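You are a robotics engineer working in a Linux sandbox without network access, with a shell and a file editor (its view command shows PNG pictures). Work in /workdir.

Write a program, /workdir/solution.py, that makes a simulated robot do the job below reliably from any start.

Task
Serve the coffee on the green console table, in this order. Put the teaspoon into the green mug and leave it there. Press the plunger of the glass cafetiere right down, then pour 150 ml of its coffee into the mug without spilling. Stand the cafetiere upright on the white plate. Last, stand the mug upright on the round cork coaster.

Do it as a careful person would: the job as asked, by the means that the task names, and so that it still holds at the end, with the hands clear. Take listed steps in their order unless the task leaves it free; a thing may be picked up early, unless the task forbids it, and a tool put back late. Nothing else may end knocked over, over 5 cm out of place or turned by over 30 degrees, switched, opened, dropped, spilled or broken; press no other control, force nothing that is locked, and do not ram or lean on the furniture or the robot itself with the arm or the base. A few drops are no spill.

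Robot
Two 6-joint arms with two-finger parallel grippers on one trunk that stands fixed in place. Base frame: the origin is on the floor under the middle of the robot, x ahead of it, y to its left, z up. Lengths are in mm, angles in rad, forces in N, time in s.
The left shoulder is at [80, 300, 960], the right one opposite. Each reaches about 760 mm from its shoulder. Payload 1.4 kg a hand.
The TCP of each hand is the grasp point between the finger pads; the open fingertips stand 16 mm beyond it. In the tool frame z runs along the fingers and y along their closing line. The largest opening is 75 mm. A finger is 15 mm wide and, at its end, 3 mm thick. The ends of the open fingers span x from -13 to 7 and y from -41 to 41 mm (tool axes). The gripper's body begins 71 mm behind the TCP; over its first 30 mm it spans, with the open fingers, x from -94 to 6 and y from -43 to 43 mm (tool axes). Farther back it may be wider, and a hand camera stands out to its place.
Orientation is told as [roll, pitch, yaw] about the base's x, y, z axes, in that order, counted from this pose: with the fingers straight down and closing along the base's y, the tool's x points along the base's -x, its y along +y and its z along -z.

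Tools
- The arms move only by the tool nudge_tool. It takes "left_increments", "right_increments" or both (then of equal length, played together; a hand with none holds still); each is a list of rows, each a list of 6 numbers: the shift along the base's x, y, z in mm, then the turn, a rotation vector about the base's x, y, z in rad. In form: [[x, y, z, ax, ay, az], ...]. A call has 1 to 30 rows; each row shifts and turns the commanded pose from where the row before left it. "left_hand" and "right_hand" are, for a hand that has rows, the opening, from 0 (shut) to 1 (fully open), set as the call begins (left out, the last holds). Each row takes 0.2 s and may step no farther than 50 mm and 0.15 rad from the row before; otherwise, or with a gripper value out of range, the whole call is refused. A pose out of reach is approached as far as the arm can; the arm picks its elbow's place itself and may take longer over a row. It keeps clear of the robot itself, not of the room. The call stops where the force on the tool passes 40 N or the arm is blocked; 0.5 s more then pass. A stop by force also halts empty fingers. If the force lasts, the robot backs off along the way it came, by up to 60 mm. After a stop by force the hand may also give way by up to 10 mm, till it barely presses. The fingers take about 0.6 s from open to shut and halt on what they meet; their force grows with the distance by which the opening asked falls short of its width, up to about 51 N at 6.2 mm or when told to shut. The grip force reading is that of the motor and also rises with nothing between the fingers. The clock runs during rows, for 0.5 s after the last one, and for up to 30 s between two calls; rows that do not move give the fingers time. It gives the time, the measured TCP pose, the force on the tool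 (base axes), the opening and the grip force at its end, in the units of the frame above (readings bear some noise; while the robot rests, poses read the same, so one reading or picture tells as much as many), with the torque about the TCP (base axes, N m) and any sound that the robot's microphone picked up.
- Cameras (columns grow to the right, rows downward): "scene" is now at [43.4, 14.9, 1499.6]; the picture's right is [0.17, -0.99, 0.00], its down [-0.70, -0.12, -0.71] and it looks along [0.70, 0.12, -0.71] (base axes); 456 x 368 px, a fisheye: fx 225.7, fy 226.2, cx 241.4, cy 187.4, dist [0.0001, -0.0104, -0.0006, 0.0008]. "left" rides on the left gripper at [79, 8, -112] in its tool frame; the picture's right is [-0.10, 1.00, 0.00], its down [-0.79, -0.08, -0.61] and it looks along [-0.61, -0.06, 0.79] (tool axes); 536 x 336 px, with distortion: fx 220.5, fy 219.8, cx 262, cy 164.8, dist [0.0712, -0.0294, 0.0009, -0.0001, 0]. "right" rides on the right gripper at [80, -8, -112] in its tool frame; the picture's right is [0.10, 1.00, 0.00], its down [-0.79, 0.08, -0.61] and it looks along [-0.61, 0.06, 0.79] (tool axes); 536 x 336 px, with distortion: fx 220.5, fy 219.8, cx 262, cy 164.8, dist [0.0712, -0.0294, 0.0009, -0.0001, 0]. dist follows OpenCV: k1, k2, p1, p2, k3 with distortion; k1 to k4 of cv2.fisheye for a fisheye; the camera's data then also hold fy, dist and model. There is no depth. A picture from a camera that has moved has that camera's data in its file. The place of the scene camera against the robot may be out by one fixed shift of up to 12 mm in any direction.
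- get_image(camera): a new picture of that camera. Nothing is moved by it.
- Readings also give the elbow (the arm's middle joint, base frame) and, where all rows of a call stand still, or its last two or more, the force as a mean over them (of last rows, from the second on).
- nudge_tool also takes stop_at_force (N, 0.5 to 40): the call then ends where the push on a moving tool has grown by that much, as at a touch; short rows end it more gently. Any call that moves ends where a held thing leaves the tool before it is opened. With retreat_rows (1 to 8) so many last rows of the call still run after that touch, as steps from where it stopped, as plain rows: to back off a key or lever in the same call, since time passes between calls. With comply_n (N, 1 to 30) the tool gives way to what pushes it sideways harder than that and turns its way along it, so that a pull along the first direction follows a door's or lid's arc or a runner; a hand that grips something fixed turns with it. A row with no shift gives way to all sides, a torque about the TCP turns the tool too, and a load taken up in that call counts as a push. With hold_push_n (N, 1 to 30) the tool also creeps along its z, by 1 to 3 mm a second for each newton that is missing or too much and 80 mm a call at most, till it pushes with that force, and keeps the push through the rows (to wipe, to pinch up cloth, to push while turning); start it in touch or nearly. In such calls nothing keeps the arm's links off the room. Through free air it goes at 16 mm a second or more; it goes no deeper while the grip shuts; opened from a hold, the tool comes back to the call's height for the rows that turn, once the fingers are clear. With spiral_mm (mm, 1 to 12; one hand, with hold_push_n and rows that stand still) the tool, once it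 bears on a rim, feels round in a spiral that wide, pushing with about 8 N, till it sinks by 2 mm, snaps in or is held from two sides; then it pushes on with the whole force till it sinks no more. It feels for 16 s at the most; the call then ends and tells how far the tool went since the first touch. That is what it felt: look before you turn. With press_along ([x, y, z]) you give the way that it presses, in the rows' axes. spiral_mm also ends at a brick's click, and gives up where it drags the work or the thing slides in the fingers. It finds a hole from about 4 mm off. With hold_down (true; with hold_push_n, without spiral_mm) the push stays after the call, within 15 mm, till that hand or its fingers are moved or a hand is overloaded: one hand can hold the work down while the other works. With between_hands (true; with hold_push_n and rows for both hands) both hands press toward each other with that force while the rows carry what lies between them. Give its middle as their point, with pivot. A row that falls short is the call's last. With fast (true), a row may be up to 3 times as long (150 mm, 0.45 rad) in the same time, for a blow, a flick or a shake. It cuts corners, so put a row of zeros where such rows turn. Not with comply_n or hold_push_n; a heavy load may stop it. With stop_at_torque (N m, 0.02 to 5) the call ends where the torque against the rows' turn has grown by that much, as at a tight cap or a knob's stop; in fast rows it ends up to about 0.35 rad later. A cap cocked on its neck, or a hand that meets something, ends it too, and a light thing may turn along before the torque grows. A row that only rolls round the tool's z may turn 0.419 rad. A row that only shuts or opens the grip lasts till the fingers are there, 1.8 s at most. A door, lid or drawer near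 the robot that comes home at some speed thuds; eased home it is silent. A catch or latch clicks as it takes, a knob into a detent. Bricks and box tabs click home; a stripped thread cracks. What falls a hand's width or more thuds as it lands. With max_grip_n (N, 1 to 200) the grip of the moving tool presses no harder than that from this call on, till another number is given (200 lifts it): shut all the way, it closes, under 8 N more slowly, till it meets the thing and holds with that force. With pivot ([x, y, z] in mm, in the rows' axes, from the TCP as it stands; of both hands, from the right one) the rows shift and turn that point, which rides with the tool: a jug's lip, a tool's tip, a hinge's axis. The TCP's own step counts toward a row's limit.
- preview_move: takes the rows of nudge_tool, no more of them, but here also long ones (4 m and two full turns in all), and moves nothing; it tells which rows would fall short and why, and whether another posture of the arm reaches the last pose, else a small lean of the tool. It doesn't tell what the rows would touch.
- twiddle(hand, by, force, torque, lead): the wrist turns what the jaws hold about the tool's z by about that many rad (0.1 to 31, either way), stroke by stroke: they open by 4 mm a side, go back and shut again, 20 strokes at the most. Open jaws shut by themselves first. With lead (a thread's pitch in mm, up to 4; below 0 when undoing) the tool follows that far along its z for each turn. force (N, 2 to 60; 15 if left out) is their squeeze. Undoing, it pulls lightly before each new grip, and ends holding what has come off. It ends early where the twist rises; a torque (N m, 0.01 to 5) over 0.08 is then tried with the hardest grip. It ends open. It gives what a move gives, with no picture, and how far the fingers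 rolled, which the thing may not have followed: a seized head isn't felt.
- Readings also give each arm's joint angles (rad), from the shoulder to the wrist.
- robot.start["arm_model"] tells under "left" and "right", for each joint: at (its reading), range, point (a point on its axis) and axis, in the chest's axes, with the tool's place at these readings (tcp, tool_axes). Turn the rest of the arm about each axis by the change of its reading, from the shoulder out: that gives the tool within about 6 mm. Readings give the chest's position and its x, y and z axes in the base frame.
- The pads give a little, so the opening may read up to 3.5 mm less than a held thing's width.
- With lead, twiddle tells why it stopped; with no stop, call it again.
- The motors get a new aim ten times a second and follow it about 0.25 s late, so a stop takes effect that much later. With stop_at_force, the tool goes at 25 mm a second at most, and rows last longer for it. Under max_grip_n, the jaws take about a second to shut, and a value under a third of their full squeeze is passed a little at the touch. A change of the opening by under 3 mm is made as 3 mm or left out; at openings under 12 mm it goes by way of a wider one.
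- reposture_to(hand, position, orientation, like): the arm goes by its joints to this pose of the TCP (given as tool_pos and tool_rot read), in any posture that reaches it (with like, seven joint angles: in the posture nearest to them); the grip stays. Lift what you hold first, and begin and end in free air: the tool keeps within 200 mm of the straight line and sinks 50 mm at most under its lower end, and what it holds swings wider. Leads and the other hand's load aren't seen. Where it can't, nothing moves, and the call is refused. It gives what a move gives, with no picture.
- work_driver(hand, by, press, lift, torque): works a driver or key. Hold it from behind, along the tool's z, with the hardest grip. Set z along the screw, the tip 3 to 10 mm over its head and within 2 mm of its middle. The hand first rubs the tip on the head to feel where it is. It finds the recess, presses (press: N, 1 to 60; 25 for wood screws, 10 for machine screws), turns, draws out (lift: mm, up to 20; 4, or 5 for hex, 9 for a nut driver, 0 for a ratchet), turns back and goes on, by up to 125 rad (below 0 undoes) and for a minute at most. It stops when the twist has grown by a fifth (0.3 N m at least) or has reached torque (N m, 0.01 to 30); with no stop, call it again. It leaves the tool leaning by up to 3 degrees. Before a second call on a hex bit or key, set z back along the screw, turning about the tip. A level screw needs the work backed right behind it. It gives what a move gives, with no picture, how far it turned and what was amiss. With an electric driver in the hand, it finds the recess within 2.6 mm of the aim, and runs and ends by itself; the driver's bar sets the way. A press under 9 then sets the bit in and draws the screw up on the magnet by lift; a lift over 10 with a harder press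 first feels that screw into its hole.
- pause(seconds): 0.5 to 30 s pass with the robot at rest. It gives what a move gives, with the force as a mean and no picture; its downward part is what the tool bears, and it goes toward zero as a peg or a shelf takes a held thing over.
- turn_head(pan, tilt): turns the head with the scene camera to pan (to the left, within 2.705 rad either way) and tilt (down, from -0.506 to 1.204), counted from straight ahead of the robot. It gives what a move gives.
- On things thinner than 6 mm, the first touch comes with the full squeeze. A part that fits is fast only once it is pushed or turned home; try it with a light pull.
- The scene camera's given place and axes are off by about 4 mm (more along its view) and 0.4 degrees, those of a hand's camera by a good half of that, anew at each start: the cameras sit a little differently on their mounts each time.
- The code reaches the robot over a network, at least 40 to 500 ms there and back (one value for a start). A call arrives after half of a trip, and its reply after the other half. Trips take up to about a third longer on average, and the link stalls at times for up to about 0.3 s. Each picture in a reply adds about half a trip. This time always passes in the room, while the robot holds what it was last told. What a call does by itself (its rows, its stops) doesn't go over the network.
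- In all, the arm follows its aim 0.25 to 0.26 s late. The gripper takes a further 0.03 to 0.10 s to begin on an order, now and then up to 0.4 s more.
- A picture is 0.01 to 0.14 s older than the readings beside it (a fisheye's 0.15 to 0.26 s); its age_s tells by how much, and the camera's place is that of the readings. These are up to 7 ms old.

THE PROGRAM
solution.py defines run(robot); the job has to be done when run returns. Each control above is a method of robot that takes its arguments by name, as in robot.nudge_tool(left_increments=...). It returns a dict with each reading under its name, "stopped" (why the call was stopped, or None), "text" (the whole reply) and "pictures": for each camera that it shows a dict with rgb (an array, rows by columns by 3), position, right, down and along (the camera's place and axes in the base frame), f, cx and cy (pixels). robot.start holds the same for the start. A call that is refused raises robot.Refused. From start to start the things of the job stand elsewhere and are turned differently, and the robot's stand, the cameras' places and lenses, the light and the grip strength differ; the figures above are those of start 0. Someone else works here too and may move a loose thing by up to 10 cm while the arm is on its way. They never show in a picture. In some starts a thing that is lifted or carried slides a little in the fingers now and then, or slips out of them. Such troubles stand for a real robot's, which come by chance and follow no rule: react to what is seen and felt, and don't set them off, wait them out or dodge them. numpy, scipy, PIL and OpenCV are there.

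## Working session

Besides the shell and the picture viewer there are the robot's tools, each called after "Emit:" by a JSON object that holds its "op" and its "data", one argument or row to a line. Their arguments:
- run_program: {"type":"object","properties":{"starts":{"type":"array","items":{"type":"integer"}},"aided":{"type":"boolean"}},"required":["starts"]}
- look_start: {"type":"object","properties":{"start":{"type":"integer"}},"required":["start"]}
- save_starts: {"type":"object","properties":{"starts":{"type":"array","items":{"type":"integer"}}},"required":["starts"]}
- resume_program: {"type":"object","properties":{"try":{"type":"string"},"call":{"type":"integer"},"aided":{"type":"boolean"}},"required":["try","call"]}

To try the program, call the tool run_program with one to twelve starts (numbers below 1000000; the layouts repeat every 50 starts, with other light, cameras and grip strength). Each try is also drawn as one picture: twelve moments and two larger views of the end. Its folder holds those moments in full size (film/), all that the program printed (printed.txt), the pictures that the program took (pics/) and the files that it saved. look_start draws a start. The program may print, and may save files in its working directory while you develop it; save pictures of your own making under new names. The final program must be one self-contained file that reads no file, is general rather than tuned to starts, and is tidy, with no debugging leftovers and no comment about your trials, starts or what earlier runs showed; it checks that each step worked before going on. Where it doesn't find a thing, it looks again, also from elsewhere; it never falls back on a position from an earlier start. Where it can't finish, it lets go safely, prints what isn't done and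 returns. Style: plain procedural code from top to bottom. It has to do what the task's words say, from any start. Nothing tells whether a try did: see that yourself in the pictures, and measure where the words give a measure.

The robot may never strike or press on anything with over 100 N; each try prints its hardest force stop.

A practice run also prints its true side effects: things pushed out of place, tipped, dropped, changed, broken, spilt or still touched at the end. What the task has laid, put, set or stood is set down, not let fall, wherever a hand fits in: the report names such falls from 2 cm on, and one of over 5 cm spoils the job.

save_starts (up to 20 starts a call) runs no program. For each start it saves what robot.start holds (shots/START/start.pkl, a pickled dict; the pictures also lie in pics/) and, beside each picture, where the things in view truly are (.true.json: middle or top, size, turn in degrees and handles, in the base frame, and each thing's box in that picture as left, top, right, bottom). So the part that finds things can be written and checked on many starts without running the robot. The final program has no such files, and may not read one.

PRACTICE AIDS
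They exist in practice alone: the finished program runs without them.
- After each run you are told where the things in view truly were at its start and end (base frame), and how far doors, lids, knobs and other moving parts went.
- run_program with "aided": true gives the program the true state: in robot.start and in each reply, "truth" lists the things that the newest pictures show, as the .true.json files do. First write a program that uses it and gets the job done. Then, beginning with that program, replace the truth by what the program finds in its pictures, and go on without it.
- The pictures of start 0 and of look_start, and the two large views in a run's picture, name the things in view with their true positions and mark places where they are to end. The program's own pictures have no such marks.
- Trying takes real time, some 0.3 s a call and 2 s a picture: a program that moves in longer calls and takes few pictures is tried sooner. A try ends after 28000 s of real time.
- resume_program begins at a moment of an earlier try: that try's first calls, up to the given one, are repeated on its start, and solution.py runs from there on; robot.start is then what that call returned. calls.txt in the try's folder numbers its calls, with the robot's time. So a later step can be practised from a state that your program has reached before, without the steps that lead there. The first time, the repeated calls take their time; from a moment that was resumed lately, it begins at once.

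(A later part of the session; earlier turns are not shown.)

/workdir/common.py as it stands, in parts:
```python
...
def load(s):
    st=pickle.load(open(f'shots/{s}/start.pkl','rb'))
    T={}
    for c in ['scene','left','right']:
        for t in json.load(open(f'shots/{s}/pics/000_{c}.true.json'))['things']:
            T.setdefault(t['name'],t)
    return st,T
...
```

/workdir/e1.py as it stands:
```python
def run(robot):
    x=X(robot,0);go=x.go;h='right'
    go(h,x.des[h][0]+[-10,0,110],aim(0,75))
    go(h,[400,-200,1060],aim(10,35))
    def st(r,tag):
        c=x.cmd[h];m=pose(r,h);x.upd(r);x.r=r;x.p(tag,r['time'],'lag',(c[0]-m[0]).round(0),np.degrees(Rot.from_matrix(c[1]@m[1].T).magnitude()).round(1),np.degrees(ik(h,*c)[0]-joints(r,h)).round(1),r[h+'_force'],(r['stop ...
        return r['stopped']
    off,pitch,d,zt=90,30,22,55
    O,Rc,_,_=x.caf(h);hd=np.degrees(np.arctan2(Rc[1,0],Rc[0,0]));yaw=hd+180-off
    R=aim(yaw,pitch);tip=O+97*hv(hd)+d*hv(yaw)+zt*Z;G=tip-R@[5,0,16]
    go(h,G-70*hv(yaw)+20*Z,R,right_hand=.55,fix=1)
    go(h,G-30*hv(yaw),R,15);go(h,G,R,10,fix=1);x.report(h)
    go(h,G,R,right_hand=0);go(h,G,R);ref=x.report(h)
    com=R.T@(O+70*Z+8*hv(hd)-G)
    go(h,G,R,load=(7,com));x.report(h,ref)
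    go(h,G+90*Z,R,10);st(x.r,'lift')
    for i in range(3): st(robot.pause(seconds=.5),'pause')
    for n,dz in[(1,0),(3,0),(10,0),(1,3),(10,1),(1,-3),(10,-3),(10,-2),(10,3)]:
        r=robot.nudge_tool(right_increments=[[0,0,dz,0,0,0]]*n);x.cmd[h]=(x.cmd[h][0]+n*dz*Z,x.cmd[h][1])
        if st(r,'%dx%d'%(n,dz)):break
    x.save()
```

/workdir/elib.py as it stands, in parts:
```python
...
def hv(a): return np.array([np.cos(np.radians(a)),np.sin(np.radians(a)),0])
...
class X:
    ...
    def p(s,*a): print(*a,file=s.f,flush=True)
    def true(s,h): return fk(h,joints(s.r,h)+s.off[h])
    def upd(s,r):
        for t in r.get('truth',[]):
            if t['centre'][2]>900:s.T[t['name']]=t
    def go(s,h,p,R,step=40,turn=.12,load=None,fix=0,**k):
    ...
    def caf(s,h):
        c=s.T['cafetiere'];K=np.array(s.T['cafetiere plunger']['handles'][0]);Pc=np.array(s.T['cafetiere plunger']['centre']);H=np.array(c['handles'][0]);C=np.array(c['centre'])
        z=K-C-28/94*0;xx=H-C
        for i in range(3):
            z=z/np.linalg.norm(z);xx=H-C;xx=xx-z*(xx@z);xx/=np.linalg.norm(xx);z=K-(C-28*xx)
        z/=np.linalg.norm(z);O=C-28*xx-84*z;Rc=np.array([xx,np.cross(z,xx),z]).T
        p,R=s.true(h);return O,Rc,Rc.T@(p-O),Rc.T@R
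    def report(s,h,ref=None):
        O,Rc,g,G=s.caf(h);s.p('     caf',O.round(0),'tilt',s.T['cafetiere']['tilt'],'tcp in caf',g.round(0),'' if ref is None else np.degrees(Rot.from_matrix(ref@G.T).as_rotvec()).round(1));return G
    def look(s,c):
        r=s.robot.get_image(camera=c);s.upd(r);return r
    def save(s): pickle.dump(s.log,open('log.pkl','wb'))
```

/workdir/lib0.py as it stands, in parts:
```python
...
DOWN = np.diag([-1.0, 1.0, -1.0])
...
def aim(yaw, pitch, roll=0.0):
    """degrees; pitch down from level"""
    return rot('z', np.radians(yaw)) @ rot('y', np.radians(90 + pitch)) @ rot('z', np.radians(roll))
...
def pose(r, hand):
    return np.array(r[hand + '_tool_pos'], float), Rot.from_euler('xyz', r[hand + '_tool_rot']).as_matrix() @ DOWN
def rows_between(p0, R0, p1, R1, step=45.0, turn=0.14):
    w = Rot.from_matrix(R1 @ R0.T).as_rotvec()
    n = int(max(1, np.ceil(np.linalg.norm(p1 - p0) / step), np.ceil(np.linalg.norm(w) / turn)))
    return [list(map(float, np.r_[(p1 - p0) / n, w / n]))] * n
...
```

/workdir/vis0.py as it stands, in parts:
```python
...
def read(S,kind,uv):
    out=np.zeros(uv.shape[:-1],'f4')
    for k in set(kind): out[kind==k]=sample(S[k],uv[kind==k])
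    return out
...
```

```bash
cd /workdir; cut -c1-200 runs/012_start0/log.txt | tail -n +9
```

```text
r 9.7 [ 603. -122.  982.] err [1.5 1.7 2.4] [ 1.  -0.2  0.1]  F [-6.5, -2.7, -0.7] gap 12.8 
r 10.5 [ 604. -122.  983.] err [1.9 1.8 3.3] [ 1.  -0.3  0.1]  F [-7.5, -2.0, -0.8] gap 12.8 
     caf [587. -30. 912.] tilt 0 tcp in caf [93. -0. 71.] 
r 12.7 [ 605. -120.  986.] err [3.1 4.  7.1] [ 1.8 -0.7  0.3]  F [-6.9, -2.8, -7.3] gap 12.8 
     caf [588. -30. 912.] tilt 0 tcp in caf [92.  0. 74.] [-0.4 -1.  -0.2]
r 15.2 [ 599. -125. 1049.] err [ -2.7  -1.5 -20. ] [-1.1  2.8  0.4]  F [-9.7, -4.0, -13.2] gap 12.8 
lift 15.2 lag [21. 16. 89.] 16.9 [ 0.1 -2.8 -4.2 -8.8 -1.1  3.1] [-9.7, -4.0, -13.2] 
     caf [580. -40. 970.] tilt 5 tcp in caf [92. -1. 75.] [-0.3 -1.8 -0.7]
pause 16.2 lag [22. 16. 89.] 17.2 [ 0.1 -2.8 -4.1 -9.1 -1.1  3.1] [-6.8, -2.8, -12.3] 
     caf [579. -40. 970.] tilt 5 tcp in caf [92. -1. 74.] [-0.4 -1.7 -0.7]
pause 17.3 lag [22. 16. 89.] 17.2 [ 0.1 -2.8 -4.1 -9.1 -1.1  3.1] [-7.0, -3.0, -13.3] 
     caf [579. -41. 970.] tilt 5 tcp in caf [92. -1. 74.] [-0.4 -1.9 -0.7]
pause 18.4 lag [22. 16. 89.] 17.2 [ 0.1 -2.8 -4.1 -9.1 -1.1  3.1] [-7.4, -4.0, -12.7] 
     caf [579. -41. 970.] tilt 5 tcp in caf [92. -1. 74.] [-0.4 -1.9 -0.7]
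1x0 19.2 lag [21. 16. 89.] 17.2 [ 0.1 -2.8 -4.1 -9.1 -1.1  3.1] [-6.1, -2.8, -12.7] 
     caf [579. -41. 970.] tilt 5 tcp in caf [92. -1. 74.] [-0.4 -1.9 -0.7]
3x0 20.4 lag [21. 16. 89.] 17.2 [ 0.1 -2.8 -4.1 -9.1 -1.1  3.1] [-7.0, -3.3, -12.5] 
     caf [579. -41. 970.] tilt 5 tcp in caf [92. -1. 75.] [-0.4 -1.9 -0.7]
10x0 23.0 lag [21. 16. 88.] 17.2 [ 0.1 -2.9 -4.1 -9.1 -1.1  3.3] [-6.6, -3.2, -12.0] 
     caf [579. -41. 970.] tilt 5 tcp in caf [92. -1. 73.] [-0.4 -2.1 -0.8]
1x3 23.8 lag [21. 16. 88.] 17.3 [ 0.1 -2.8 -3.9 -9.5 -1.1  3.3] [-9.1, -3.7, -13.4] 
     caf [579. -41. 973.] tilt 5 tcp in caf [92. -1. 74.] [-0.3 -2.  -0.8]
10x1 26.4 lag [20. 15. 88.] 17.2 [ 0.1 -2.8 -4.  -9.3 -1.3  3.3] [-7.8, -3.0, -12.9] 
     caf [580. -40. 983.] tilt 5 tcp in caf [93. -2. 75.] [-0.5 -1.8  0.1]
1x-3 27.2 lag [20. 16. 85.] 17.2 [  0.1  -3.1  -2.9 -10.1  -1.3   3.3] [-2.4, -0.6, -8.2] 
     caf [580. -40. 983.] tilt 5 tcp in caf [93. -2. 74.] [-0.5 -2.   0.1]
10x-3 30.3 lag [ 35.  25. 116.] 24.3 [  0.1  -5.   -3.  -14.8  -2.    4.4] [-1.1, -1.6, -1.6] stopped in row 10 (right hand): the arm was blocked; the commanded pos
     caf [562. -52. 922.] tilt 10 tcp in caf [92. -2. 72.] [ 1.3 -0.6 -1.4]
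```

```bash
cd /workdir
python - <<'EOF'
s=open('/workdir/e1.py').read()
i=s.index("    for i in range(3): st(")
s=s[:i]+'''    home=x.cmd[h];x.p(x.r['text']);x.p(list(x.r))
    D=lambda *v:list(v)+[0]*(6-len(v))
    tests={'-6':[D(0,0,-6)],'-9':[D(0,0,-9)],'-12':[D(0,0,-12)],'-20':[D(0,0,-20)],'dn+3':[D(0,0,-4)]*10+[D(0,0,3)],'dn+0':[D(0,0,-4)]*10+[D(0,0,0)]*2,'dn+10':[D(0,0,-5)]*10+[D(0,0,10)],
      'y-50':[D(0,-5,0)]*10,'y-15':[D(0,-3,0)]*5,'x-50':[D(-5,0,0)]*10,'x-15':[D(-3,0,0)]*5,'roll':[D(0,0,0,-.03)]*10,'rolldn':[D(0,0,-2,-.03)]*10,'updn':[D(0,0,5)]*8+[D(0,0,-5)]*4}
    for tag,rows in tests.items():
        r=robot.nudge_tool(right_increments=rows);S=np.sum(rows,0);x.cmd[h]=(home[0]+S[:3],Rot.from_rotvec(S[3:]).as_matrix()@home[1])
        if st(r,tag):
            try: r=robot.reposture_to(hand=h,position=list(home[0]),orientation=list(Rot.from_matrix(home[1]@DOWN).as_euler('xyz')))
            except robot.Refused as e: x.p(e);break
        else: r=robot.nudge_tool(right_increments=[list(-np.array(w,float)) for w in rows[::-1]])
        x.cmd[h]=home
        if st(r,'   back'):
            r=robot.reposture_to(hand=h,position=list(home[0]),orientation=list(Rot.from_matrix(home[1]@DOWN).as_euler('xyz')));st(r,'   back2')
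    x.save()
'''
s=s.replace(";x.report(h,ref)\n        return","\n        return")
open('/workdir/e1.py','w').write(s)
EOF
cat lib0.py elib.py e1.py > solution.py
```

```text
(no output)
```

Emit:
{"op": "run_program", "data": {
  "starts": [0],
  "aided": true
}}

```text
start 0: the program ran to its end; ended at 72 s after 42 calls; force stops 0; side effects: cafetiere is still touched; picture: runs/013_start0/film.png
truly, at the start (base frame, mm): teaspoon middle [416.0, 47.0, 919.0], turned 84.0 degrees; green mug middle [620.0, 174.0, 962.0], turned -12.0 degrees; cafetiere plunger middle [584.0, -28.0, 1115.0], slid to 0.2 (shut 0.0, open 118.0); cafetiere middle [586.0, -56.0, 996.0], turned -86.0 degrees; side plate middle [484.0, -310.0, 922.0], turned -84.0 degrees; coaster middle [450.0, 291.0, 915.0], turned -129.0 degrees; right console drawer middle [547.0, -457.0, 808.0], slid to 0.0 (shut 0.0, open 270.0); left console drawer middle [547.0, 176.0, 808.0], slid to 0.0 (shut 0.0, open 270.0); middle console drawer middle [547.0, -140.0, 808.0], slid to 0.0 (shut 0.0, open 270.0); blender dial middle [641.0, -568.0, 986.0], turned to 0.0 degrees (shut 0.0, open 90.0); colander middle [590.0, 195.0, 604.0], turned -145.0 degrees; mixing bowl middle [590.0, 195.0, 578.0], turned -180.0 degrees
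truly, at the end (base frame, mm): teaspoon middle [416.0, 47.0, 919.0], turned 84.0 degrees; green mug middle [620.0, 174.0, 962.0], turned -12.0 degrees; cafetiere plunger middle [601.0, -26.0, 1127.0], slid to 20.5 (shut 0.0, open 118.0); cafetiere middle [600.0, -63.0, 1031.0], turned -85.0 degrees; side plate middle [484.0, -310.0, 922.0], turned -84.0 degrees; coaster middle [450.0, 291.0, 915.0], turned -129.0 degrees; cafetiere lid middle [601.0, -26.0, 1126.0], turned -85.0 degrees; egg middle [735.0, -58.0, 968.0], turned 180.0 degrees; egg middle [789.0, -113.0, 968.0], turned -180.0 degrees; wine bottle middle [785.0, -205.0, 1072.0], turned -130.0 degrees; egg middle [789.0, -58.0, 968.0], turned -180.0 degrees; recipe notebook middle [757.0, -272.0, 1014.0], turned -180.0 degrees; cream cookbook middle [738.0, -299.0, 1039.0], turned -180.0 degrees; middle console drawer middle [547.0, -140.0, 808.0], slid to 0.0 (shut 0.0, open 270.0); white cookbook middle [737.0, -326.0, 1041.0], turned -180.0 degrees; egg rack middle [762.0, 25.0, 933.0], turned -180.0 degrees
truly, parts that move: cafetiere plunger slides from 0 (shut) to 118 (open) mm: 0.2 at the start, 0.2 to 20.5 on the way, 20.5 at the end; right console drawer slides from 0 (shut) to 270 (open) mm: 0 at the start, 0 to 0 on the way, 0 at the end; left console drawer slides from 0 (shut) to 270 (open) mm: 0 at the start, 0 to 0 on the way, 0 at the end; middle console drawer slides from 0 (shut) to 270 (open) mm: 0 at the start, 0 to 0 on the way, 0 at the end; blender dial turns from 0 (shut) to 90 (open) degrees: 0 at the start, 0 to 0 on the way, 0 at the end
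```

```bash
cd /workdir; cut -c1-600 runs/013_start0/log.txt | tail -n +15 | sed 's/stopped in row.*: the arm was/BLOCK/' | cut -c1-400
```

```text
lift 14.9 lag [21. 15. 91.] 17.2 [ 0.  -2.9 -4.5 -8.8 -1.2  3. ] [-7.0, -2.4, -12.9] 
time: 14.9
left_tool_pos: [302.3, 299.0, 891.9]
left_tool_rot: [-0.003, 0.012, -0.009]
left_force: [0.1, 0.7, -0.5]
left_torque: [-0.01, -0.02, 0.03]
left_finger_gap: 75.0
left_gripper_force: 0.0
left_joint angles: [0.003, 0.129, 0.0, 2.047, 0.977, 1.567, -0.005]
left_elbow: [114.2, 300.0, 1221.8]
right_tool_pos: [597.4, -126.9, 1044.2]
right_tool_rot: [-0.164, -0.984, 0.255]
right_force: [-7.0, -2.4, -12.9]
right_torque: [-0.73, -0.2, 0.01]
right_finger_gap: 12.8
right_gripper_force: 51.3
right_joint angles: [0.386, 0.483, 0.0, 1.25, 0.442, 1.843, 0.075]
right_elbow: [192.1, -246.0, 1193.9]
right joints allow a turn about the tool's z of: [1.92, -2.094]
chest position: [0.2, -0.0, 960.0]
chest axes: [[1.0, 0.0, -0.0002], [0.0, 1.0, 0.0], [0.0002, 0.0, 1.0]]
head pan, tilt: [0.166, 0.785]
['stopped', 'text', 'time', 'left_tool_pos', 'left_tool_rot', 'left_force', 'left_torque', 'left_finger_gap', 'left_gripper_force', 'left_joint angles', 'left_elbow', 'right_tool_pos', 'right_tool_rot', 'right_force', 'right_torque', 'right_finger_gap', 'right_gripper_force', 'right_joint angles', 'right_elbow', "right joints allow a turn about the tool's z of", 'chest position', 'chest axes', 'he
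-6 16.2 lag [ 42.  30. 125.] 27.5 [  0.2  -4.8  -3.9 -17.   -2.2   5.2] [-0.9, -0.8, -3.3] BLOCK blocked; the commanded pose
   back 17.1 lag [ 20.  18. 101.] 19.3 [  0.1  -4.2  -3.6 -10.1  -1.6   3.8] [-10.8, -3.8, -14.8] 
-9 17.9 lag [20. 18. 98.] 19.0 [  0.2  -4.5  -2.4 -10.6  -1.5   3.8] [12.0, 4.4, -3.8] 
   back 18.6 lag [ 21.  18. 105.] 19.4 [ 0.1 -4.2 -4.5 -9.5 -1.4  3.8] [-3.6, -1.5, -12.2] 
-12 19.4 lag [19. 16. 96.] 18.7 [  0.1  -4.6  -2.1 -10.5  -1.4   3.8] [14.4, 5.8, -3.8] 
   back 20.2 lag [ 21.  17. 103.] 19.3 [ 0.1 -4.1 -4.2 -9.4 -1.4  3.8] [-3.3, -1.7, -13.9] 
-20 21.5 lag [ 32.  25. 116.] 24.1 [  0.2  -5.2  -2.9 -14.2  -2.    4.6] [1.4, 0.3, -2.8] BLOCK blocked; the commanded pose
   back 22.4 lag [19. 16. 99.] 18.6 [ 0.1 -4.1 -3.7 -9.5 -1.5  3.5] [-5.3, -2.2, -13.3] 
dn+3 25.7 lag [ 25.  19. 103.] 20.2 [  0.1  -5.   -2.5 -11.3  -1.7   3.8] [0.2, -0.4, -1.4] BLOCK blocked; the commanded pos
   back 26.6 lag [18. 16. 93.] 17.4 [ 0.  -3.6 -3.7 -8.8 -1.6  3.4] [-9.2, -5.3, -15.6] 
dn+0 30.1 lag [ 25.  19. 101.] 19.8 [  0.   -4.9  -2.3 -11.3  -1.7   3.5] [0.9, -0.3, -1.0] BLOCK blocked; the commanded pos
   back 31.0 lag [17. 16. 92.] 17.1 [ 0.2 -3.6 -3.7 -8.5 -1.3  3.5] [-10.0, -5.0, -14.1] 
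dn+10 33.8 lag [23. 17. 99.] 17.8 [ 0.1 -4.2 -4.  -8.4 -1.3  3.5] [-1.0, -1.6, -11.9] 
   back 36.6 lag [22. 16. 91.] 17.8 [ 0.1 -3.1 -3.8 -9.7 -1.2  3.5] [-7.7, -3.9, -12.2] 
y-50 39.7 lag [ 39.  25. 132.] 27.7 [ -0.   -6.2  -3.  -16.9  -3.3   5.3] [-0.7, -0.5, -1.4] BLOCK blocked; the commanded pos
   back 40.6 lag [23. 13. 80.] 17.0 [ -0.4  -2.4  -2.9 -10.3  -1.4   3.5] [-11.3, -4.4, -13.9] 
y-15 42.7 lag [ 42.  27. 128.] 28.3 [ -0.1  -5.4  -3.2 -17.8  -2.9   5.4] [-1.1, 0.0, -1.5] BLOCK blocked; the commanded pose
   back 43.5 lag [22. 18. 99.] 19.1 [  0.2  -3.7  -3.8 -10.2  -1.4   3.5] [2.8, 2.2, -8.8] 
x-50 46.1 lag [20. 17. 94.] 19.7 [  0.2  -4.4  -2.7 -10.8  -0.8   4.3] [7.9, 3.4, -6.1] 
   back 48.7 lag [24. 15. 90.] 17.8 [-0.2 -2.6 -4.4 -9.4 -1.6  3.5] [-9.4, -3.4, -12.1] 
x-15 50.8 lag [ 35.  28. 129.] 27.3 [  0.3  -6.   -3.1 -16.2  -1.8   5.3] [1.7, -0.2, -0.4] BLOCK blocked; the commanded pose
   back 51.6 lag [22. 16. 88.] 17.9 [ 0.  -2.9 -3.6 -9.9 -1.5  3.7] [1.3, 1.8, -6.2] 
roll 54.2 lag [19. 15. 83.] 16.9 [ 0.3 -2.8 -3.9 -9.  -0.2  2.7] [-8.0, -4.7, -12.8] 
   back 57.3 lag [ 36.  25. 129.] 27.5 [ -0.2  -6.   -2.9 -16.4  -2.5   5.6] [-1.4, -1.2, -1.8] BLOCK blocked; the commanded pos
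   back2 58.2 lag [ 19.  14. 111.] 20.2 [  0.   -5.6  -3.3 -10.1  -1.3   3.7] [0.6, 0.1, -13.7] 
rolldn 60.8 lag [23. 16. 82.] 17.5 [  0.2  -3.1  -3.  -10.4  -0.1   2.7] [0.0, 0.1, -8.8] 
   back 63.9 lag [ 33.  23. 130.] 26.7 [ -0.2  -6.   -3.7 -14.8  -2.3   5.7] [-1.4, -1.0, -1.3] BLOCK blocked; the commanded pos
   back2 64.7 lag [ 22.  15. 117.] 21.3 [  0.   -5.7  -3.7 -10.7  -1.1   3.5] [1.2, 0.6, -14.5] 
updn 67.8 lag [19. 15. 98.] 19.6 [  0.   -4.6  -2.  -11.6  -1.4   3.7] [12.8, 5.0, -2.5] 
   back 71.3 lag [ 36.  25. 129.] 27.5 [  0.   -6.1  -2.6 -16.8  -2.1   5.2] [0.6, -0.2, -1.1] BLOCK blocked; the commanded pos
   back2 72.2 lag [ 17.  16. 108.] 19.8 [ 0.  -5.5 -3.  -9.8 -1.7  3.9] [-0.8, -0.2, -12.3] 
```

```bash
cd /workdir; cat > e1.py <<'EOF'
def run(robot):
    x=X(robot,0);go=x.go;h='right'
    go(h,x.des[h][0]+[-10,0,110],aim(0,75))
    def st(r,tag):
        c=x.cmd[h];m=pose(r,h);x.upd(r);x.r=r;x.p('*',tag,r['time'],'lag',np.linalg.norm(c[0]-m[0]).round(0),np.degrees(Rot.from_matrix(c[1]@m[1].T).magnitude()).round(1),m[0],(r['stopped'] or '')[29:52])
        return r['stopped']
    D=lambda *v:list(v)+[0]*(6-len(v))
    def mv(rows,tag,**k):
        r=robot.nudge_tool(right_increments=rows,**k);S=np.sum(rows,0);c=x.cmd[h];x.cmd[h]=(c[0]+S[:3],Rot.from_rotvec(S[3:]).as_matrix()@c[1]);return st(r,tag)
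    K=np.array(x.T['cafetiere plunger']['handles'][0]);R=aim(28,5)
    go(h,[380,-200,1230],aim(28,20),right_hand=.7)
    go(h,K-60*R[:,2],R,fix=1);go(h,K+5*R[:,2],R,fix=1)
    go(h,K+5*R[:,2],R,right_hand=0);go(h,K+5*R[:,2],R)
    go(h,K+5*R[:,2]-118*Z,R,step=10,load=(-6,np.zeros(3)));go(h,K+5*R[:,2]-118*Z,R,step=10,load=(-4,np.zeros(3)))
    for i in range(10):
        if mv([D(0,0,-6)],'knob'):break
    x.cmd[h]=pose(x.r,h);x.des[h]=x.true(h);x.load[h]=(0,np.zeros(3));x.lead[h]=np.zeros(6)
    go(h,*x.des[h],right_hand=.7);go(h,x.des[h][0]-80*R[:,2]+30*Z,R)
    go(h,[400,-200,1060],aim(10,35))
    off,pitch,d,zt=90,30,22,55
    O,Rc,_,_=x.caf(h);O=np.array([584,-28,912.]);hd=-86;yaw=hd+180-off
    R=aim(yaw,pitch);tip=O+97*hv(hd)+d*hv(yaw)+zt*Z;G=tip-R@[5,0,16]
    go(h,G-70*hv(yaw)+20*Z,R,right_hand=.55,fix=1)
    go(h,G-30*hv(yaw),R,15);go(h,G,R,10,fix=1)
    go(h,G,R,right_hand=0);go(h,G,R)
    com=R.T@(O+70*Z+8*hv(hd)-G)
    go(h,G,R,load=(7,com))
    go(h,G+120*Z,R,10);st(x.r,'lift');home=x.cmd[h]
    dn=[D(0,0,-4)]*8;y=[D(0,-5,0)]*8
    tests={'comply':(dn,dict(comply_n=30)),'fast':(dn,dict(fast=True)),'saf':(dn,dict(stop_at_force=40)),'tq':(dn,dict(stop_at_torque=5)),'4':([D(0,0,-4)],{}),'4.9':([D(0,0,-4.9)],{}),'rot.02':([D(0,0,0,.02)],{}),'rot.05':([D(0,0,0,.05)],{}),'rot.12':([D(0,0,0,.12)],{}),
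     'dn+6':(dn+[D(0,0,6)],{}),'dn+4+4':(dn+[D(0,0,4)]*2,{}),'dn+2x5':(dn+[D(0,0,2)]*5,{}),'y+4':(y+[D(0,0,4)],{}),'y+1':(y+[D(0,0,1)]*2,{}),'up0':([D(0,0,4)]*5+[D(0,0,0)]*1,{}),'up00':([D(0,0,4)]*5+[D(0,0,0)]*5,{}),'loop':(dn+[D(0,0,4)]*8+[D(0,0,0)]*5,{})}
    for tag,(rows,k) in tests.items():
        if mv(rows,tag,**k) or k:
            robot.reposture_to(hand=h,position=list(home[0]-20*Z),orientation=list(Rot.from_matrix(home[1]@DOWN).as_euler('xyz')));x.cmd[h]=(home[0]-20*Z,home[1]);robot.pause(seconds=2)
        else: 
            b=rows_between(*x.cmd[h],home[0]-20*Z,home[1],8,.03)
            mv(b+[D(0,0,5)]*4,'  back');robot.pause(seconds=1);continue
        mv([D(0,0,5)]*4,'  back');robot.pause(seconds=1)
    x.save()
EOF
cat lib0.py elib.py e1.py > solution.py
```

```text
(no output)
```

Emit:
{"op": "run_program", "data": {
  "starts": [0],
  "aided": true
}}

```text
start 0: the program ran to its end; ended at 147 s after 88 calls; force stops 0; side effects: cafetiere tipped; spilled 394 ml or g; cafetiere was not pressed home; something was spilt; picture: runs/014_start0/film.png
truly, at the start (base frame, mm): teaspoon middle [416.0, 47.0, 919.0], turned 84.0 degrees; green mug middle [620.0, 174.0, 962.0], turned -12.0 degrees; cafetiere plunger middle [584.0, -28.0, 1115.0], slid to 0.2 (shut 0.0, open 118.0); cafetiere middle [586.0, -56.0, 996.0], turned -86.0 degrees; side plate middle [484.0, -310.0, 922.0], turned -84.0 degrees; coaster middle [450.0, 291.0, 915.0], turned -129.0 degrees; right console drawer middle [547.0, -457.0, 808.0], slid to 0.0 (shut 0.0, open 270.0); left console drawer middle [547.0, 176.0, 808.0], slid to 0.0 (shut 0.0, open 270.0); middle console drawer middle [547.0, -140.0, 808.0], slid to 0.0 (shut 0.0, open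 270.0); blender dial middle [641.0, -568.0, 986.0], turned to 0.0 degrees (shut 0.0, open 90.0); colander middle [590.0, 195.0, 604.0], turned -145.0 degrees; mixing bowl middle [590.0, 195.0, 578.0], turned -180.0 degrees
truly, at the end (base frame, mm): teaspoon middle [416.0, 47.0, 919.0], turned 84.0 degrees; green mug middle [620.0, 174.0, 962.0], turned -12.0 degrees; cafetiere plunger middle [598.0, -34.0, 959.0], slid to 118.0 (shut 0.0, open 118.0); cafetiere middle [597.0, -37.0, 987.0], turned -171.0 degrees; side plate middle [484.0, -310.0, 922.0], turned -84.0 degrees; coaster middle [450.0, 291.0, 915.0], turned -129.0 degrees; wine cap middle [785.0, -205.0, 1222.0], turned -130.0 degrees; wine bottle middle [785.0, -205.0, 1072.0], turned -130.0 degrees; egg middle [735.0, -58.0, 968.0], turned 180.0 degrees; cream cookbook middle [738.0, -299.0, 1039.0], turned -180.0 degrees; egg middle [735.0, -3.0, 968.0], turned 180.0 degrees; recipe notebook middle [757.0, -272.0, 1014.0], turned -180.0 degrees; cafetiere lid middle [621.0, 59.0, 961.0], turned -171.0 degrees; egg middle [789.0, -113.0, 968.0], turned -180.0 degrees; egg middle [789.0, -58.0, 968.0], turned -180.0 degrees; white cookbook middle [737.0, -326.0, 1041.0], turned -180.0 degrees
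truly, parts that move: cafetiere plunger slides from 0 (shut) to 118 (open) mm: 0.2 at the start, 0.2 to 118 on the way, 118 at the end; right console drawer slides from 0 (shut) to 270 (open) mm: 0 at the start, 0 to 0 on the way, 0 at the end; left console drawer slides from 0 (shut) to 270 (open) mm: 0 at the start, 0 to 0 on the way, 0 at the end; middle console drawer slides from 0 (shut) to 270 (open) mm: 0 at the start, 0 to 0 on the way, 0 at the end; blender dial turns from 0 (shut) to 90 (open) degrees: 0 at the start, 0 to 0 on the way, 0 at the end
```

```bash
cd /workdir; grep '^\*' runs/014_start0/log.txt | cut -c1-120
```

```text
* knob 15.8 lag 59.0 9.6 [ 590.9  -24.4 1115.3] 
* knob 16.6 lag 65.0 10.5 [ 590.7  -24.1 1115.2] 
* knob 17.4 lag 70.0 11.2 [ 591.3  -25.1 1114.7] 
* knob 18.2 lag 76.0 12.0 [ 591.2  -24.2 1114.6] 
* knob 19.1 lag 82.0 12.9 [ 591.1  -23.6 1114.5] 
* knob 19.9 lag 88.0 13.9 [ 591.3  -23.7 1114.2] 
* knob 21.2 lag 97.0 15.1 [ 591.4  -24.3 1117.5] : the arm was blocked; 
* lift 38.7 lag 22.0 3.6 [ 613.3 -109.1 1146.1] ): the held thing left 
* comply 40.9 lag 29.0 4.5 [ 614.5 -107.5 1107.4] 
*   back 45.7 lag 4.0 1.0 [ 612.6 -111.4 1170.9] 
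* fast 49.5 lag 9.0 0.9 [ 615.6 -109.9 1127.4] 
*   back 54.4 lag 4.0 0.8 [ 612.9 -111.8 1170.7] 
* saf 58.1 lag 8.0 1.0 [ 615.7 -110.2 1128. ] 
*   back 63.0 lag 4.0 0.9 [ 613.3 -111.9 1171.6] 
* tq 66.7 lag 8.0 1.0 [ 616.2 -110.4 1127.9] 
*   back 71.5 lag 4.0 0.8 [ 612.6 -112.7 1171.3] 
* 4 73.9 lag 8.0 0.9 [ 612.5 -111.8 1171.1] 
*   back 75.7 lag 4.0 0.9 [ 612.8 -111.9 1171.1] 
* 4.9 78.1 lag 5.0 0.7 [ 613.  -112.1 1167.5] 
*   back 79.9 lag 5.0 1.1 [ 613.1 -112.2 1172.2] 
* rot.02 82.2 lag 5.0 0.5 [ 612.6 -112.4 1171.6] 
*   back 84.2 lag 4.0 1.0 [ 613.5 -112.8 1170.9] 
* rot.05 86.6 lag 4.0 0.3 [ 613.6 -111.7 1170.9] 
*   back 88.6 lag 5.0 1.0 [ 613.4 -113.1 1172.2] 
* rot.12 91.0 lag 7.0 1.0 [ 615.5 -110.6 1160.5] 
*   back 93.3 lag 5.0 1.1 [ 613.3 -113.  1172. ] 
* dn+6 97.3 lag 12.0 1.0 [ 617.  -111.8 1129.9] 
*   back 98.9 lag 5.0 1.1 [ 613.2 -113.2 1172.1] 
* dn+4+4 103.1 lag 10.0 0.7 [ 616.1 -111.8 1133.9] 
*   back 104.7 lag 4.0 0.9 [ 613.4 -113.3 1171.7] 
* dn+2x5 109.4 lag 7.0 0.5 [ 616.9 -112.  1138.5] 
*   back 111.0 lag 4.0 1.0 [ 612.9 -113.2 1171.1] 
* y+4 115.0 lag 11.0 0.9 [ 617.1 -151.6 1161.3] 
*   back 117.6 lag 4.0 0.8 [ 613.6 -113.3 1171.4] 
* y+1 121.8 lag 9.0 0.9 [ 616.6 -151.4 1160.6] 
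*   back 124.3 lag 4.0 0.7 [ 613.3 -113.6 1171.4] 
* up0 127.7 lag 4.0 0.8 [ 612.8 -113.3 1191.5] 
*   back 130.1 lag 3.0 0.7 [ 613.3 -112.6 1170.7] 
* up00 134.3 lag 4.0 0.8 [ 613.6 -112.8 1191.2] 
*   back 136.7 lag 3.0 0.7 [ 613.8 -113.1 1170.5] 
* loop 143.0 lag 4.0 0.8 [ 613.6 -112.7 1171.5] 
*   back 145.0 lag 3.0 0.7 [ 613.9 -112.8 1170.1] 
```

```bash
cd /workdir
sed -n '16,30p' runs/014_start0/log.txt | cut -c1-170; ls runs/014_start0/film
```

```text
* knob 19.9 lag 88.0 13.9 [ 591.3  -23.7 1114.2] 
* knob 21.2 lag 97.0 15.1 [ 591.4  -24.3 1117.5] : the arm was blocked; 
r 22.5 [ 592.  -25. 1122.] err [ 0.  -0.3 -0.5] [-0.2  0.1 -0.1]  F [-1.7, -0.4, -0.7] gap 52.6 
r 23.6 [ 525.  -60. 1156.] err [ 3.   2.7 -3. ] [-0.1  0.3  0. ]  F [3.6, 3.8, 1.5] gap 52.6 
r 25.4 [ 402. -196. 1058.] err [ 2.2  4.1 -1.6] [-0.1  0.1  0.9]  F [2.8, 0.9, 1.1] gap 52.6 
r 27.0 [ 528. -132.  993.] err [-3.2 -2.9 -6.2] [-0.3  1.4  0.5]  F [-6.0, -4.1, -2.0] gap 41.5 
r 27.8 [ 532. -128.  999.] err [ 0.5  1.3 -0.2] [ 0.  -0.1  0.3]  F [-5.7, -2.9, -1.2] gap 41.5 
r 29.0 [ 569. -123.  982.] err [-2.   3.2  2.5] [ 0.4 -0.4 -0.3]  F [-5.6, -1.9, -0.3] gap 41.5 
r 30.4 [ 600. -122.  985.] err [-0.9  2.   5.3] [ 0.5 -0.7 -0.5]  F [-8.7, -4.5, -2.2] gap 41.5 
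r 31.2 [ 603. -123.  983.] err [1.2 1.1 3.5] [ 0.1 -0.6 -0.2]  F [-2.3, -1.5, -0.4] gap 41.5 
r 32.4 [ 603. -121.  982.] err [1.9 2.7 2.4] [ 0.5 -0.5  0. ]  F [-5.0, -2.8, 0.0] gap 12.8 
r 33.2 [ 603. -121.  982.] err [1.9 2.7 2.4] [ 0.5 -0.5  0. ]  F [-4.8, -1.6, 0.6] gap 12.8 
r 35.4 [ 604. -120.  985.] err [2.9 4.4 6.2] [ 1.6 -0.9  0.1]  F [-7.8, -3.3, -9.1] gap 12.8 
r 38.7 [ 615. -109. 1150.] err [13.6 15.1 50.2] [ 6.2 -9.1  0.8] stopped in row 12 (right hand): the held thing left the tool; the commanded pose is now the measured one 
* lift 38.7 lag 22.0 3.6 [ 613.3 -109.1 1146.1] ): the held thing left 
00_0s.png
01_13s.png
02_24s.png
03_41s.png
04_53s.png
05_65s.png
06_76s.png
07_87s.png
08_99s.png
09_118s.png
10_132s.png
11_147s.png
```

View /workdir/runs/014_start0/film.png

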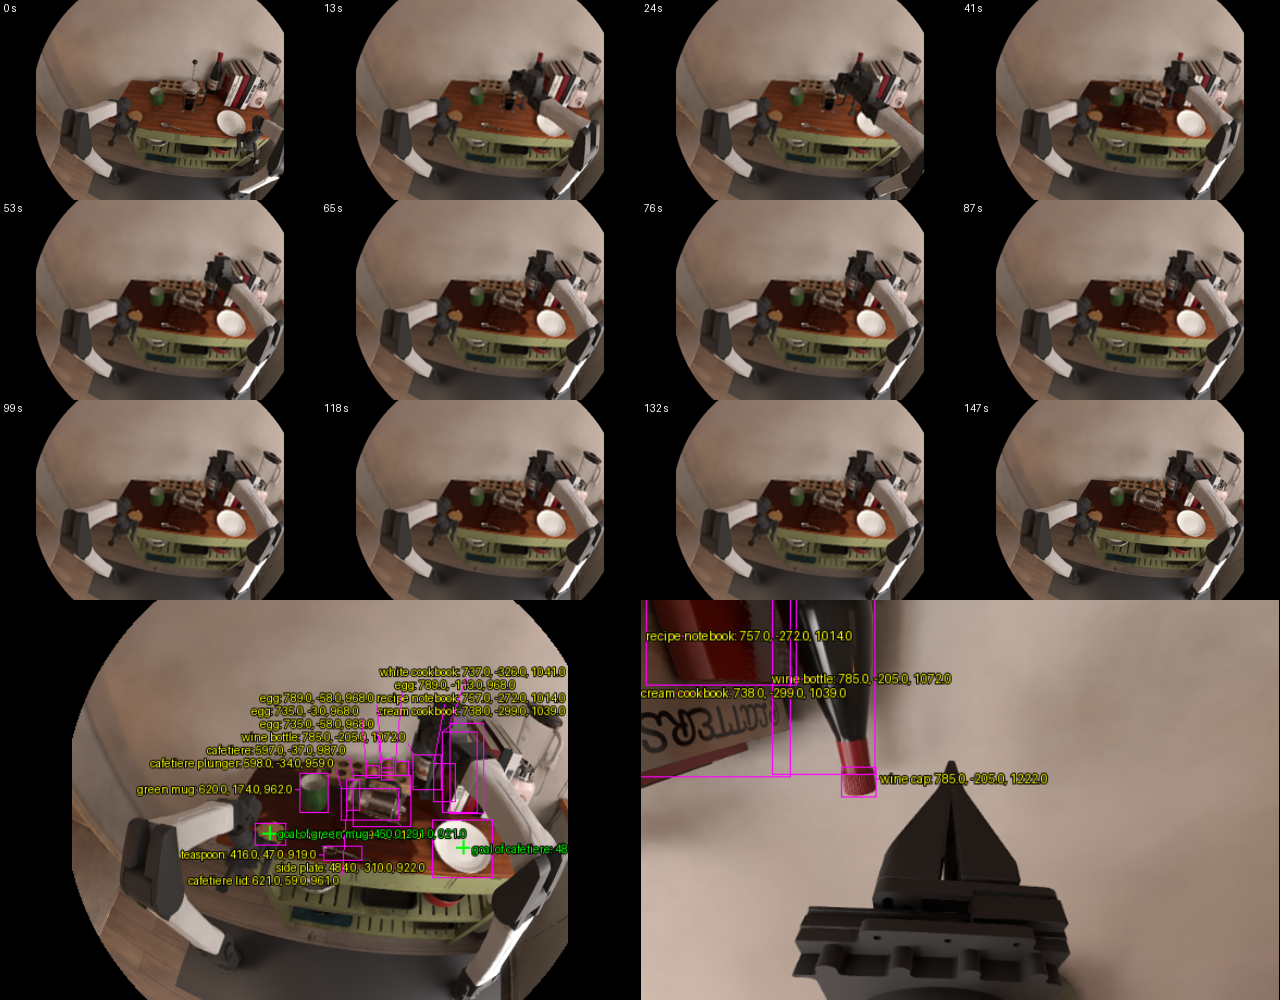

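```bash
cd /workdir; grep -n " 35.4\| 38.7" runs/014_start0/calls.txt; sed -n 29p runs/014_start0/log.txt; cat > e1.py <<'EOF'
def run(robot):
    x=X(robot,0);h='right';x.look(h);ref=x.report(h)
    for i in range(18):
        r=robot.nudge_tool(right_increments=[[0,0,10,0,0,0]]);x.r=r;x.upd(r);x.p(r['time'],r[h+'_finger_gap'],r[h+'_gripper_force'],r['stopped']);x.report(h,ref)
        if r['stopped']:break
        if i%4==0:x.look(h)
EOF
cat lib0.py elib.py e1.py > solution.py
```

```text
28:28 35.4 s nudge_tool
29:29 38.7 s nudge_tool
r 38.7 [ 615. -109. 1150.] err [13.6 15.1 50.2] [ 6.2 -9.1  0.8] stopped in row 12 (right hand): the held thing left the tool; the commanded pose is now the measured one F [-0.5, 0.3, -2.1] gap 0.0 
```

Emit:
{"op": "resume_program", "data": {
  "try": "014_start0",
  "call": 28,
  "aided": true
}}

```text
start 0: the program ran to its end; ended at 46 s after 16 calls; force stops 0; side effects: cafetiere tipped; egg broken; spilled 72 ml or g; something was spilt; picture: runs/015_start0/film.png
truly, at the start (base frame, mm): teaspoon middle [416.0, 47.0, 919.0], turned 84.0 degrees; green mug middle [620.0, 174.0, 962.0], turned -12.0 degrees; cafetiere plunger middle [584.0, -28.0, 1115.0], slid to 0.2 (shut 0.0, open 118.0); cafetiere middle [586.0, -56.0, 996.0], turned -86.0 degrees; side plate middle [484.0, -310.0, 922.0], turned -84.0 degrees; coaster middle [450.0, 291.0, 915.0], turned -129.0 degrees; right console drawer middle [547.0, -457.0, 808.0], slid to 0.0 (shut 0.0, open 270.0); left console drawer middle [547.0, 176.0, 808.0], slid to 0.0 (shut 0.0, open 270.0); middle console drawer middle [547.0, -140.0, 808.0], slid to 0.0 (shut 0.0, open 270.0); blender dial middle [641.0, -568.0, 986.0], turned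 to 0.0 degrees (shut 0.0, open 90.0); colander middle [590.0, 195.0, 604.0], turned -145.0 degrees; mixing bowl middle [590.0, 195.0, 578.0], turned -180.0 degrees
truly, at the end (base frame, mm): teaspoon middle [416.0, 47.0, 919.0], turned 84.0 degrees; green mug middle [620.0, 174.0, 962.0], turned -12.0 degrees; cafetiere plunger middle [656.0, -39.0, 995.0], slid to 118.0 (shut 0.0, open 118.0); cafetiere middle [640.0, -42.0, 1017.0], turned -171.0 degrees; side plate middle [484.0, -310.0, 922.0], turned -84.0 degrees; coaster middle [450.0, 291.0, 915.0], turned -129.0 degrees; cafetiere lid middle [737.0, -27.0, 1046.0], turned -171.0 degrees; wine cap middle [785.0, -205.0, 1222.0], turned -130.0 degrees; wine bottle middle [785.0, -205.0, 1072.0], turned -130.0 degrees; egg middle [789.0, -113.0, 968.0], turned -180.0 degrees; cream cookbook middle [738.0, -299.0, 1039.0], turned -180.0 degrees; recipe notebook middle [757.0, -272.0, 1014.0], turned -180.0 degrees; white cookbook middle [737.0, -326.0, 1041.0], turned -180.0 degrees; left console drawer middle [547.0, 176.0, 808.0], slid to 0.0 (shut 0.0, open 270.0); egg rack middle [762.0, 25.0, 933.0], turned -180.0 degrees; red cookbook middle [734.0, -360.0, 1051.0], turned -180.0 degrees
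truly, parts that move: cafetiere plunger slides from 0 (shut) to 118 (open) mm: 0.2 at the start, 0.2 to 118 on the way, 118 at the end; right console drawer slides from 0 (shut) to 270 (open) mm: 0 at the start, 0 to 0 on the way, 0 at the end; left console drawer slides from 0 (shut) to 270 (open) mm: 0 at the start, 0 to 0 on the way, 0 at the end; middle console drawer slides from 0 (shut) to 270 (open) mm: 0 at the start, 0 to 0 on the way, 0 at the end; blender dial turns from 0 (shut) to 90 (open) degrees: 0 at the start, 0 to 0 on the way, 0 at the end
```

```bash
cd /workdir; cat runs/015*/log.txt | cut -c1-150 | paste - - | cut -c1-170
```

```text
     caf [589. -30. 912.] tilt 0 tcp in caf [92.  0. 73.] 	36.3 12.8 50.8 None
     caf [587. -33. 913.] tilt 2 tcp in caf [93.  0. 72.] [-0.1 -0.7 -0. ]	37.3 12.8 50.9 None
     caf [582. -35. 914.] tilt 3 tcp in caf [92.  0. 74.] [-0.7 -0.7  0.6]	38.0 12.8 51.1 None
     caf [578. -38. 916.] tilt 5 tcp in caf [92.  0. 74.] [-0.7 -0.7  0.5]	38.8 12.8 51.1 None
     caf [578. -41. 923.] tilt 5 tcp in caf [91. -1. 74.] [-0.7 -1.2  0.4]	39.6 12.8 51.1 None
     caf [578. -40. 930.] tilt 6 tcp in caf [92. -0. 74.] [-0.8 -0.8  0.2]	40.5 12.8 51.1 None
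     caf [580. -38. 941.] tilt 6 tcp in caf [93. -0. 74.] [-0.9 -0.4  0.2]	41.3 12.8 50.8 None
     caf [581. -39. 951.] tilt 6 tcp in caf [92. -0. 75.] [-1.  -0.8  0.2]	42.1 12.8 51.2 None
     caf [584. -39. 961.] tilt 6 tcp in caf [92. -2. 74.] [-0.5 -0.8  0.3]	42.9 12.8 50.7 None
     caf [585. -38. 972.] tilt 6 tcp in caf [92. -2. 74.] [-0.6 -0.8  0.2]	43.9 12.8 50.6 None
     caf [586. -38. 981.] tilt 6 tcp in caf [92. -2. 74.] [-0.5 -0.8  0.2]	44.6 26.8 11.1 None
     caf [592. -65. 970.] tilt 23 tcp in caf [92. -2. 76.] [ -4.2 -19.3  -3.4]	46.1 0.0 38.7 stopped in row 1 (right hand): the held thing left the tool; the commanded po
     caf [584. -51. 949.] tilt 58 tcp in caf [150.  59. 132.] [-50.6 -53.6 -81.5]	
```

```bash
cd /workdir
cat > e1.py <<'EOF'
def run(robot):
    x=X(robot,0);h='right';x.look(h);ref=x.report(h)
    r=robot.nudge_tool(right_increments=[[0,0,10,0,0,0]]*10)
    for i in range(24):
        if i in(2,): r=robot.nudge_tool(right_increments=[[0,0,10,0,0,0]])
        else: r=robot.get_image(camera=h)
        x.r=r;x.upd(r);x.p(r['time'],r[h+'_finger_gap'],r[h+'_gripper_force'],r['stopped']);x.report(h,ref)
EOF
cat lib0.py elib.py e1.py > solution.py
```

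```text
(no output)
```

Emit:
{"op": "resume_program", "data": {
  "try": "014_start0",
  "call": 28,
  "aided": true
}}

```text
start 0: the program crashed; ended at 38 s after 3 calls; force stops 0; side effects: cafetiere is still touched; picture: runs/016_start0/film.png
truly, at the start (base frame, mm): teaspoon middle [416.0, 47.0, 919.0], turned 84.0 degrees; green mug middle [620.0, 174.0, 962.0], turned -12.0 degrees; cafetiere plunger middle [584.0, -28.0, 1115.0], slid to 0.2 (shut 0.0, open 118.0); cafetiere middle [586.0, -56.0, 996.0], turned -86.0 degrees; side plate middle [484.0, -310.0, 922.0], turned -84.0 degrees; coaster middle [450.0, 291.0, 915.0], turned -129.0 degrees; right console drawer middle [547.0, -457.0, 808.0], slid to 0.0 (shut 0.0, open 270.0); left console drawer middle [547.0, 176.0, 808.0], slid to 0.0 (shut 0.0, open 270.0); middle console drawer middle [547.0, -140.0, 808.0], slid to 0.0 (shut 0.0, open 270.0); blender dial middle [641.0, -568.0, 986.0], turned to 0.0 degrees (shut 0.0, open 90.0); colander middle [590.0, 195.0, 604.0], turned -145.0 degrees; mixing bowl middle [590.0, 195.0, 578.0], turned -180.0 degrees
truly, at the end (base frame, mm): teaspoon middle [416.0, 47.0, 919.0], turned 84.0 degrees; green mug middle [620.0, 174.0, 962.0], turned -12.0 degrees; cafetiere plunger middle [595.0, -31.0, 1064.0], slid to 118.0 (shut 0.0, open 118.0); cafetiere middle [599.0, -58.0, 1064.0], turned -82.0 degrees; side plate middle [484.0, -310.0, 922.0], turned -84.0 degrees; coaster middle [450.0, 291.0, 915.0], turned -129.0 degrees; cafetiere lid middle [598.0, -23.0, 1159.0], turned -82.0 degrees; egg middle [735.0, -58.0, 968.0], turned 180.0 degrees; wine bottle middle [785.0, -205.0, 1072.0], turned -130.0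 degrees; egg middle [789.0, -113.0, 968.0], turned -180.0 degrees; egg middle [789.0, -58.0, 968.0], turned -180.0 degrees; recipe notebook middle [757.0, -272.0, 1014.0], turned -180.0 degrees; cream cookbook middle [738.0, -299.0, 1039.0], turned -180.0 degrees; white cookbook middle [737.0, -326.0, 1041.0], turned -180.0 degrees; egg rack middle [762.0, 25.0, 933.0], turned -180.0 degrees; middle console drawer middle [547.0, -140.0, 808.0], slid to 0.0 (shut 0.0, open 270.0)
truly, parts that move: cafetiere plunger slides from 0 (shut) to 118 (open) mm: 0.2 at the start, 0.2 to 118 on the way, 118 at the end; right console drawer slides from 0 (shut) to 270 (open) mm: 0 at the start, 0 to 0 on the way, 0 at the end; left console drawer slides from 0 (shut) to 270 (open) mm: 0 at the start, 0 to 0 on the way, 0 at the end; middle console drawer slides from 0 (shut) to 270 (open) mm: 0 at the start, 0 to 0 on the way, 0 at the end; blender dial turns from 0 (shut) to 90 (open) degrees: 0 at the start, 0 to 0 on the way, 0 at the end
Traceback (most recent call last):
  File "solution.py", line 100, in run
    x.r=r;x.upd(r);x.p(r['time'],r[h+'_finger_gap'],r[h+'_gripper_force'],r['stopped']);x.report(h,ref)
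                       ~^^^^^^^^
KeyError: 'time'
```

```bash
cd /workdir; tail -n +2 runs/016*/log.txt | cut -c1-150 | paste - - | cut -c1-130
```

```text
(no output)
```

```bash
cd /workdir; cat > e1.py <<'EOF'
def run(robot):
    x=X(robot,0);h='right';x.look(h);ref=x.report(h)
    r=robot.nudge_tool(right_increments=[[0,0,10,0,0,0]]*10)
    for i in range(14):
        if i in(1,): r=robot.nudge_tool(right_increments=[[0,0,10,0,0,0]])
        else: r=robot.turn_head(pan=.166,tilt=.785)
        x.r=r;x.upd(r);x.p(r['time'],r[h+'_finger_gap'],r[h+'_gripper_force'],r['stopped']);x.report(h,ref)
EOF
cat lib0.py elib.py e1.py > solution.py
```

```text
(no output)
```

Emit:
{"op": "resume_program", "data": {
  "try": "014_start0",
  "call": 28,
  "aided": true
}}

```text
start 0: the program ran to its end; ended at 53 s after 16 calls; force stops 0; side effects: cafetiere tipped; spilled 399 ml or g; something was spilt; picture: runs/017_start0/film.png
truly, at the start (base frame, mm): teaspoon middle [416.0, 47.0, 919.0], turned 84.0 degrees; green mug middle [620.0, 174.0, 962.0], turned -12.0 degrees; cafetiere plunger middle [584.0, -28.0, 1115.0], slid to 0.2 (shut 0.0, open 118.0); cafetiere middle [586.0, -56.0, 996.0], turned -86.0 degrees; side plate middle [484.0, -310.0, 922.0], turned -84.0 degrees; coaster middle [450.0, 291.0, 915.0], turned -129.0 degrees; right console drawer middle [547.0, -457.0, 808.0], slid to 0.0 (shut 0.0, open 270.0); left console drawer middle [547.0, 176.0, 808.0], slid to 0.0 (shut 0.0, open 270.0); middle console drawer middle [547.0, -140.0, 808.0], slid to 0.0 (shut 0.0, open 270.0); blender dial middle [641.0, -568.0, 986.0], turned to 0.0 degrees (shut 0.0, open 90.0); colander middle [590.0, 195.0, 604.0], turned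 -145.0 degrees; mixing bowl middle [590.0, 195.0, 578.0], turned -180.0 degrees
truly, at the end (base frame, mm): teaspoon middle [416.0, 47.0, 919.0], turned 84.0 degrees; green mug middle [618.0, 183.0, 962.0], turned -13.0 degrees; cafetiere middle [524.0, 65.0, 951.0], turned 135.0 degrees; side plate middle [484.0, -310.0, 922.0], turned -84.0 degrees; coaster middle [450.0, 291.0, 915.0], turned -129.0 degrees; wine cap middle [785.0, -205.0, 1222.0], turned -130.0 degrees; egg middle [735.0, -57.0, 968.0], turned 180.0 degrees; wine bottle middle [785.0, -205.0, 1072.0], turned -130.0 degrees; egg middle [735.0, -2.0, 968.0], turned 180.0 degrees; egg middle [789.0, -112.0, 968.0], turned -180.0 degrees; egg middle [789.0, -57.0, 968.0], turned 180.0 degrees; cream cookbook middle [738.0, -299.0, 1039.0], turned -180.0 degrees; recipe notebook middle [757.0, -272.0, 1014.0], turned -180.0 degrees; white cookbook middle [737.0, -326.0, 1041.0], turned -180.0 degrees; egg rack middle [763.0, 25.0, 933.0], turned 180.0 degrees; cafetiere lid middle [612.0, 115.0, 960.0], turned 135.0 degrees
truly, parts that move: cafetiere plunger slides from 0 (shut) to 118 (open) mm: 0.2 at the start, 0.2 to 118 on the way, 117.4 at the end; right console drawer slides from 0 (shut) to 270 (open) mm: 0 at the start, 0 to 0 on the way, 0 at the end; left console drawer slides from 0 (shut) to 270 (open) mm: 0 at the start, 0 to 0 on the way, 0 at the end; middle console drawer slides from 0 (shut) to 270 (open) mm: 0 at the start, 0 to 0 on the way, 0 at the end; blender dial turns from 0 (shut) to 90 (open) degrees: 0 at the start, 0 to 0 on the way, 0 at the end
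```

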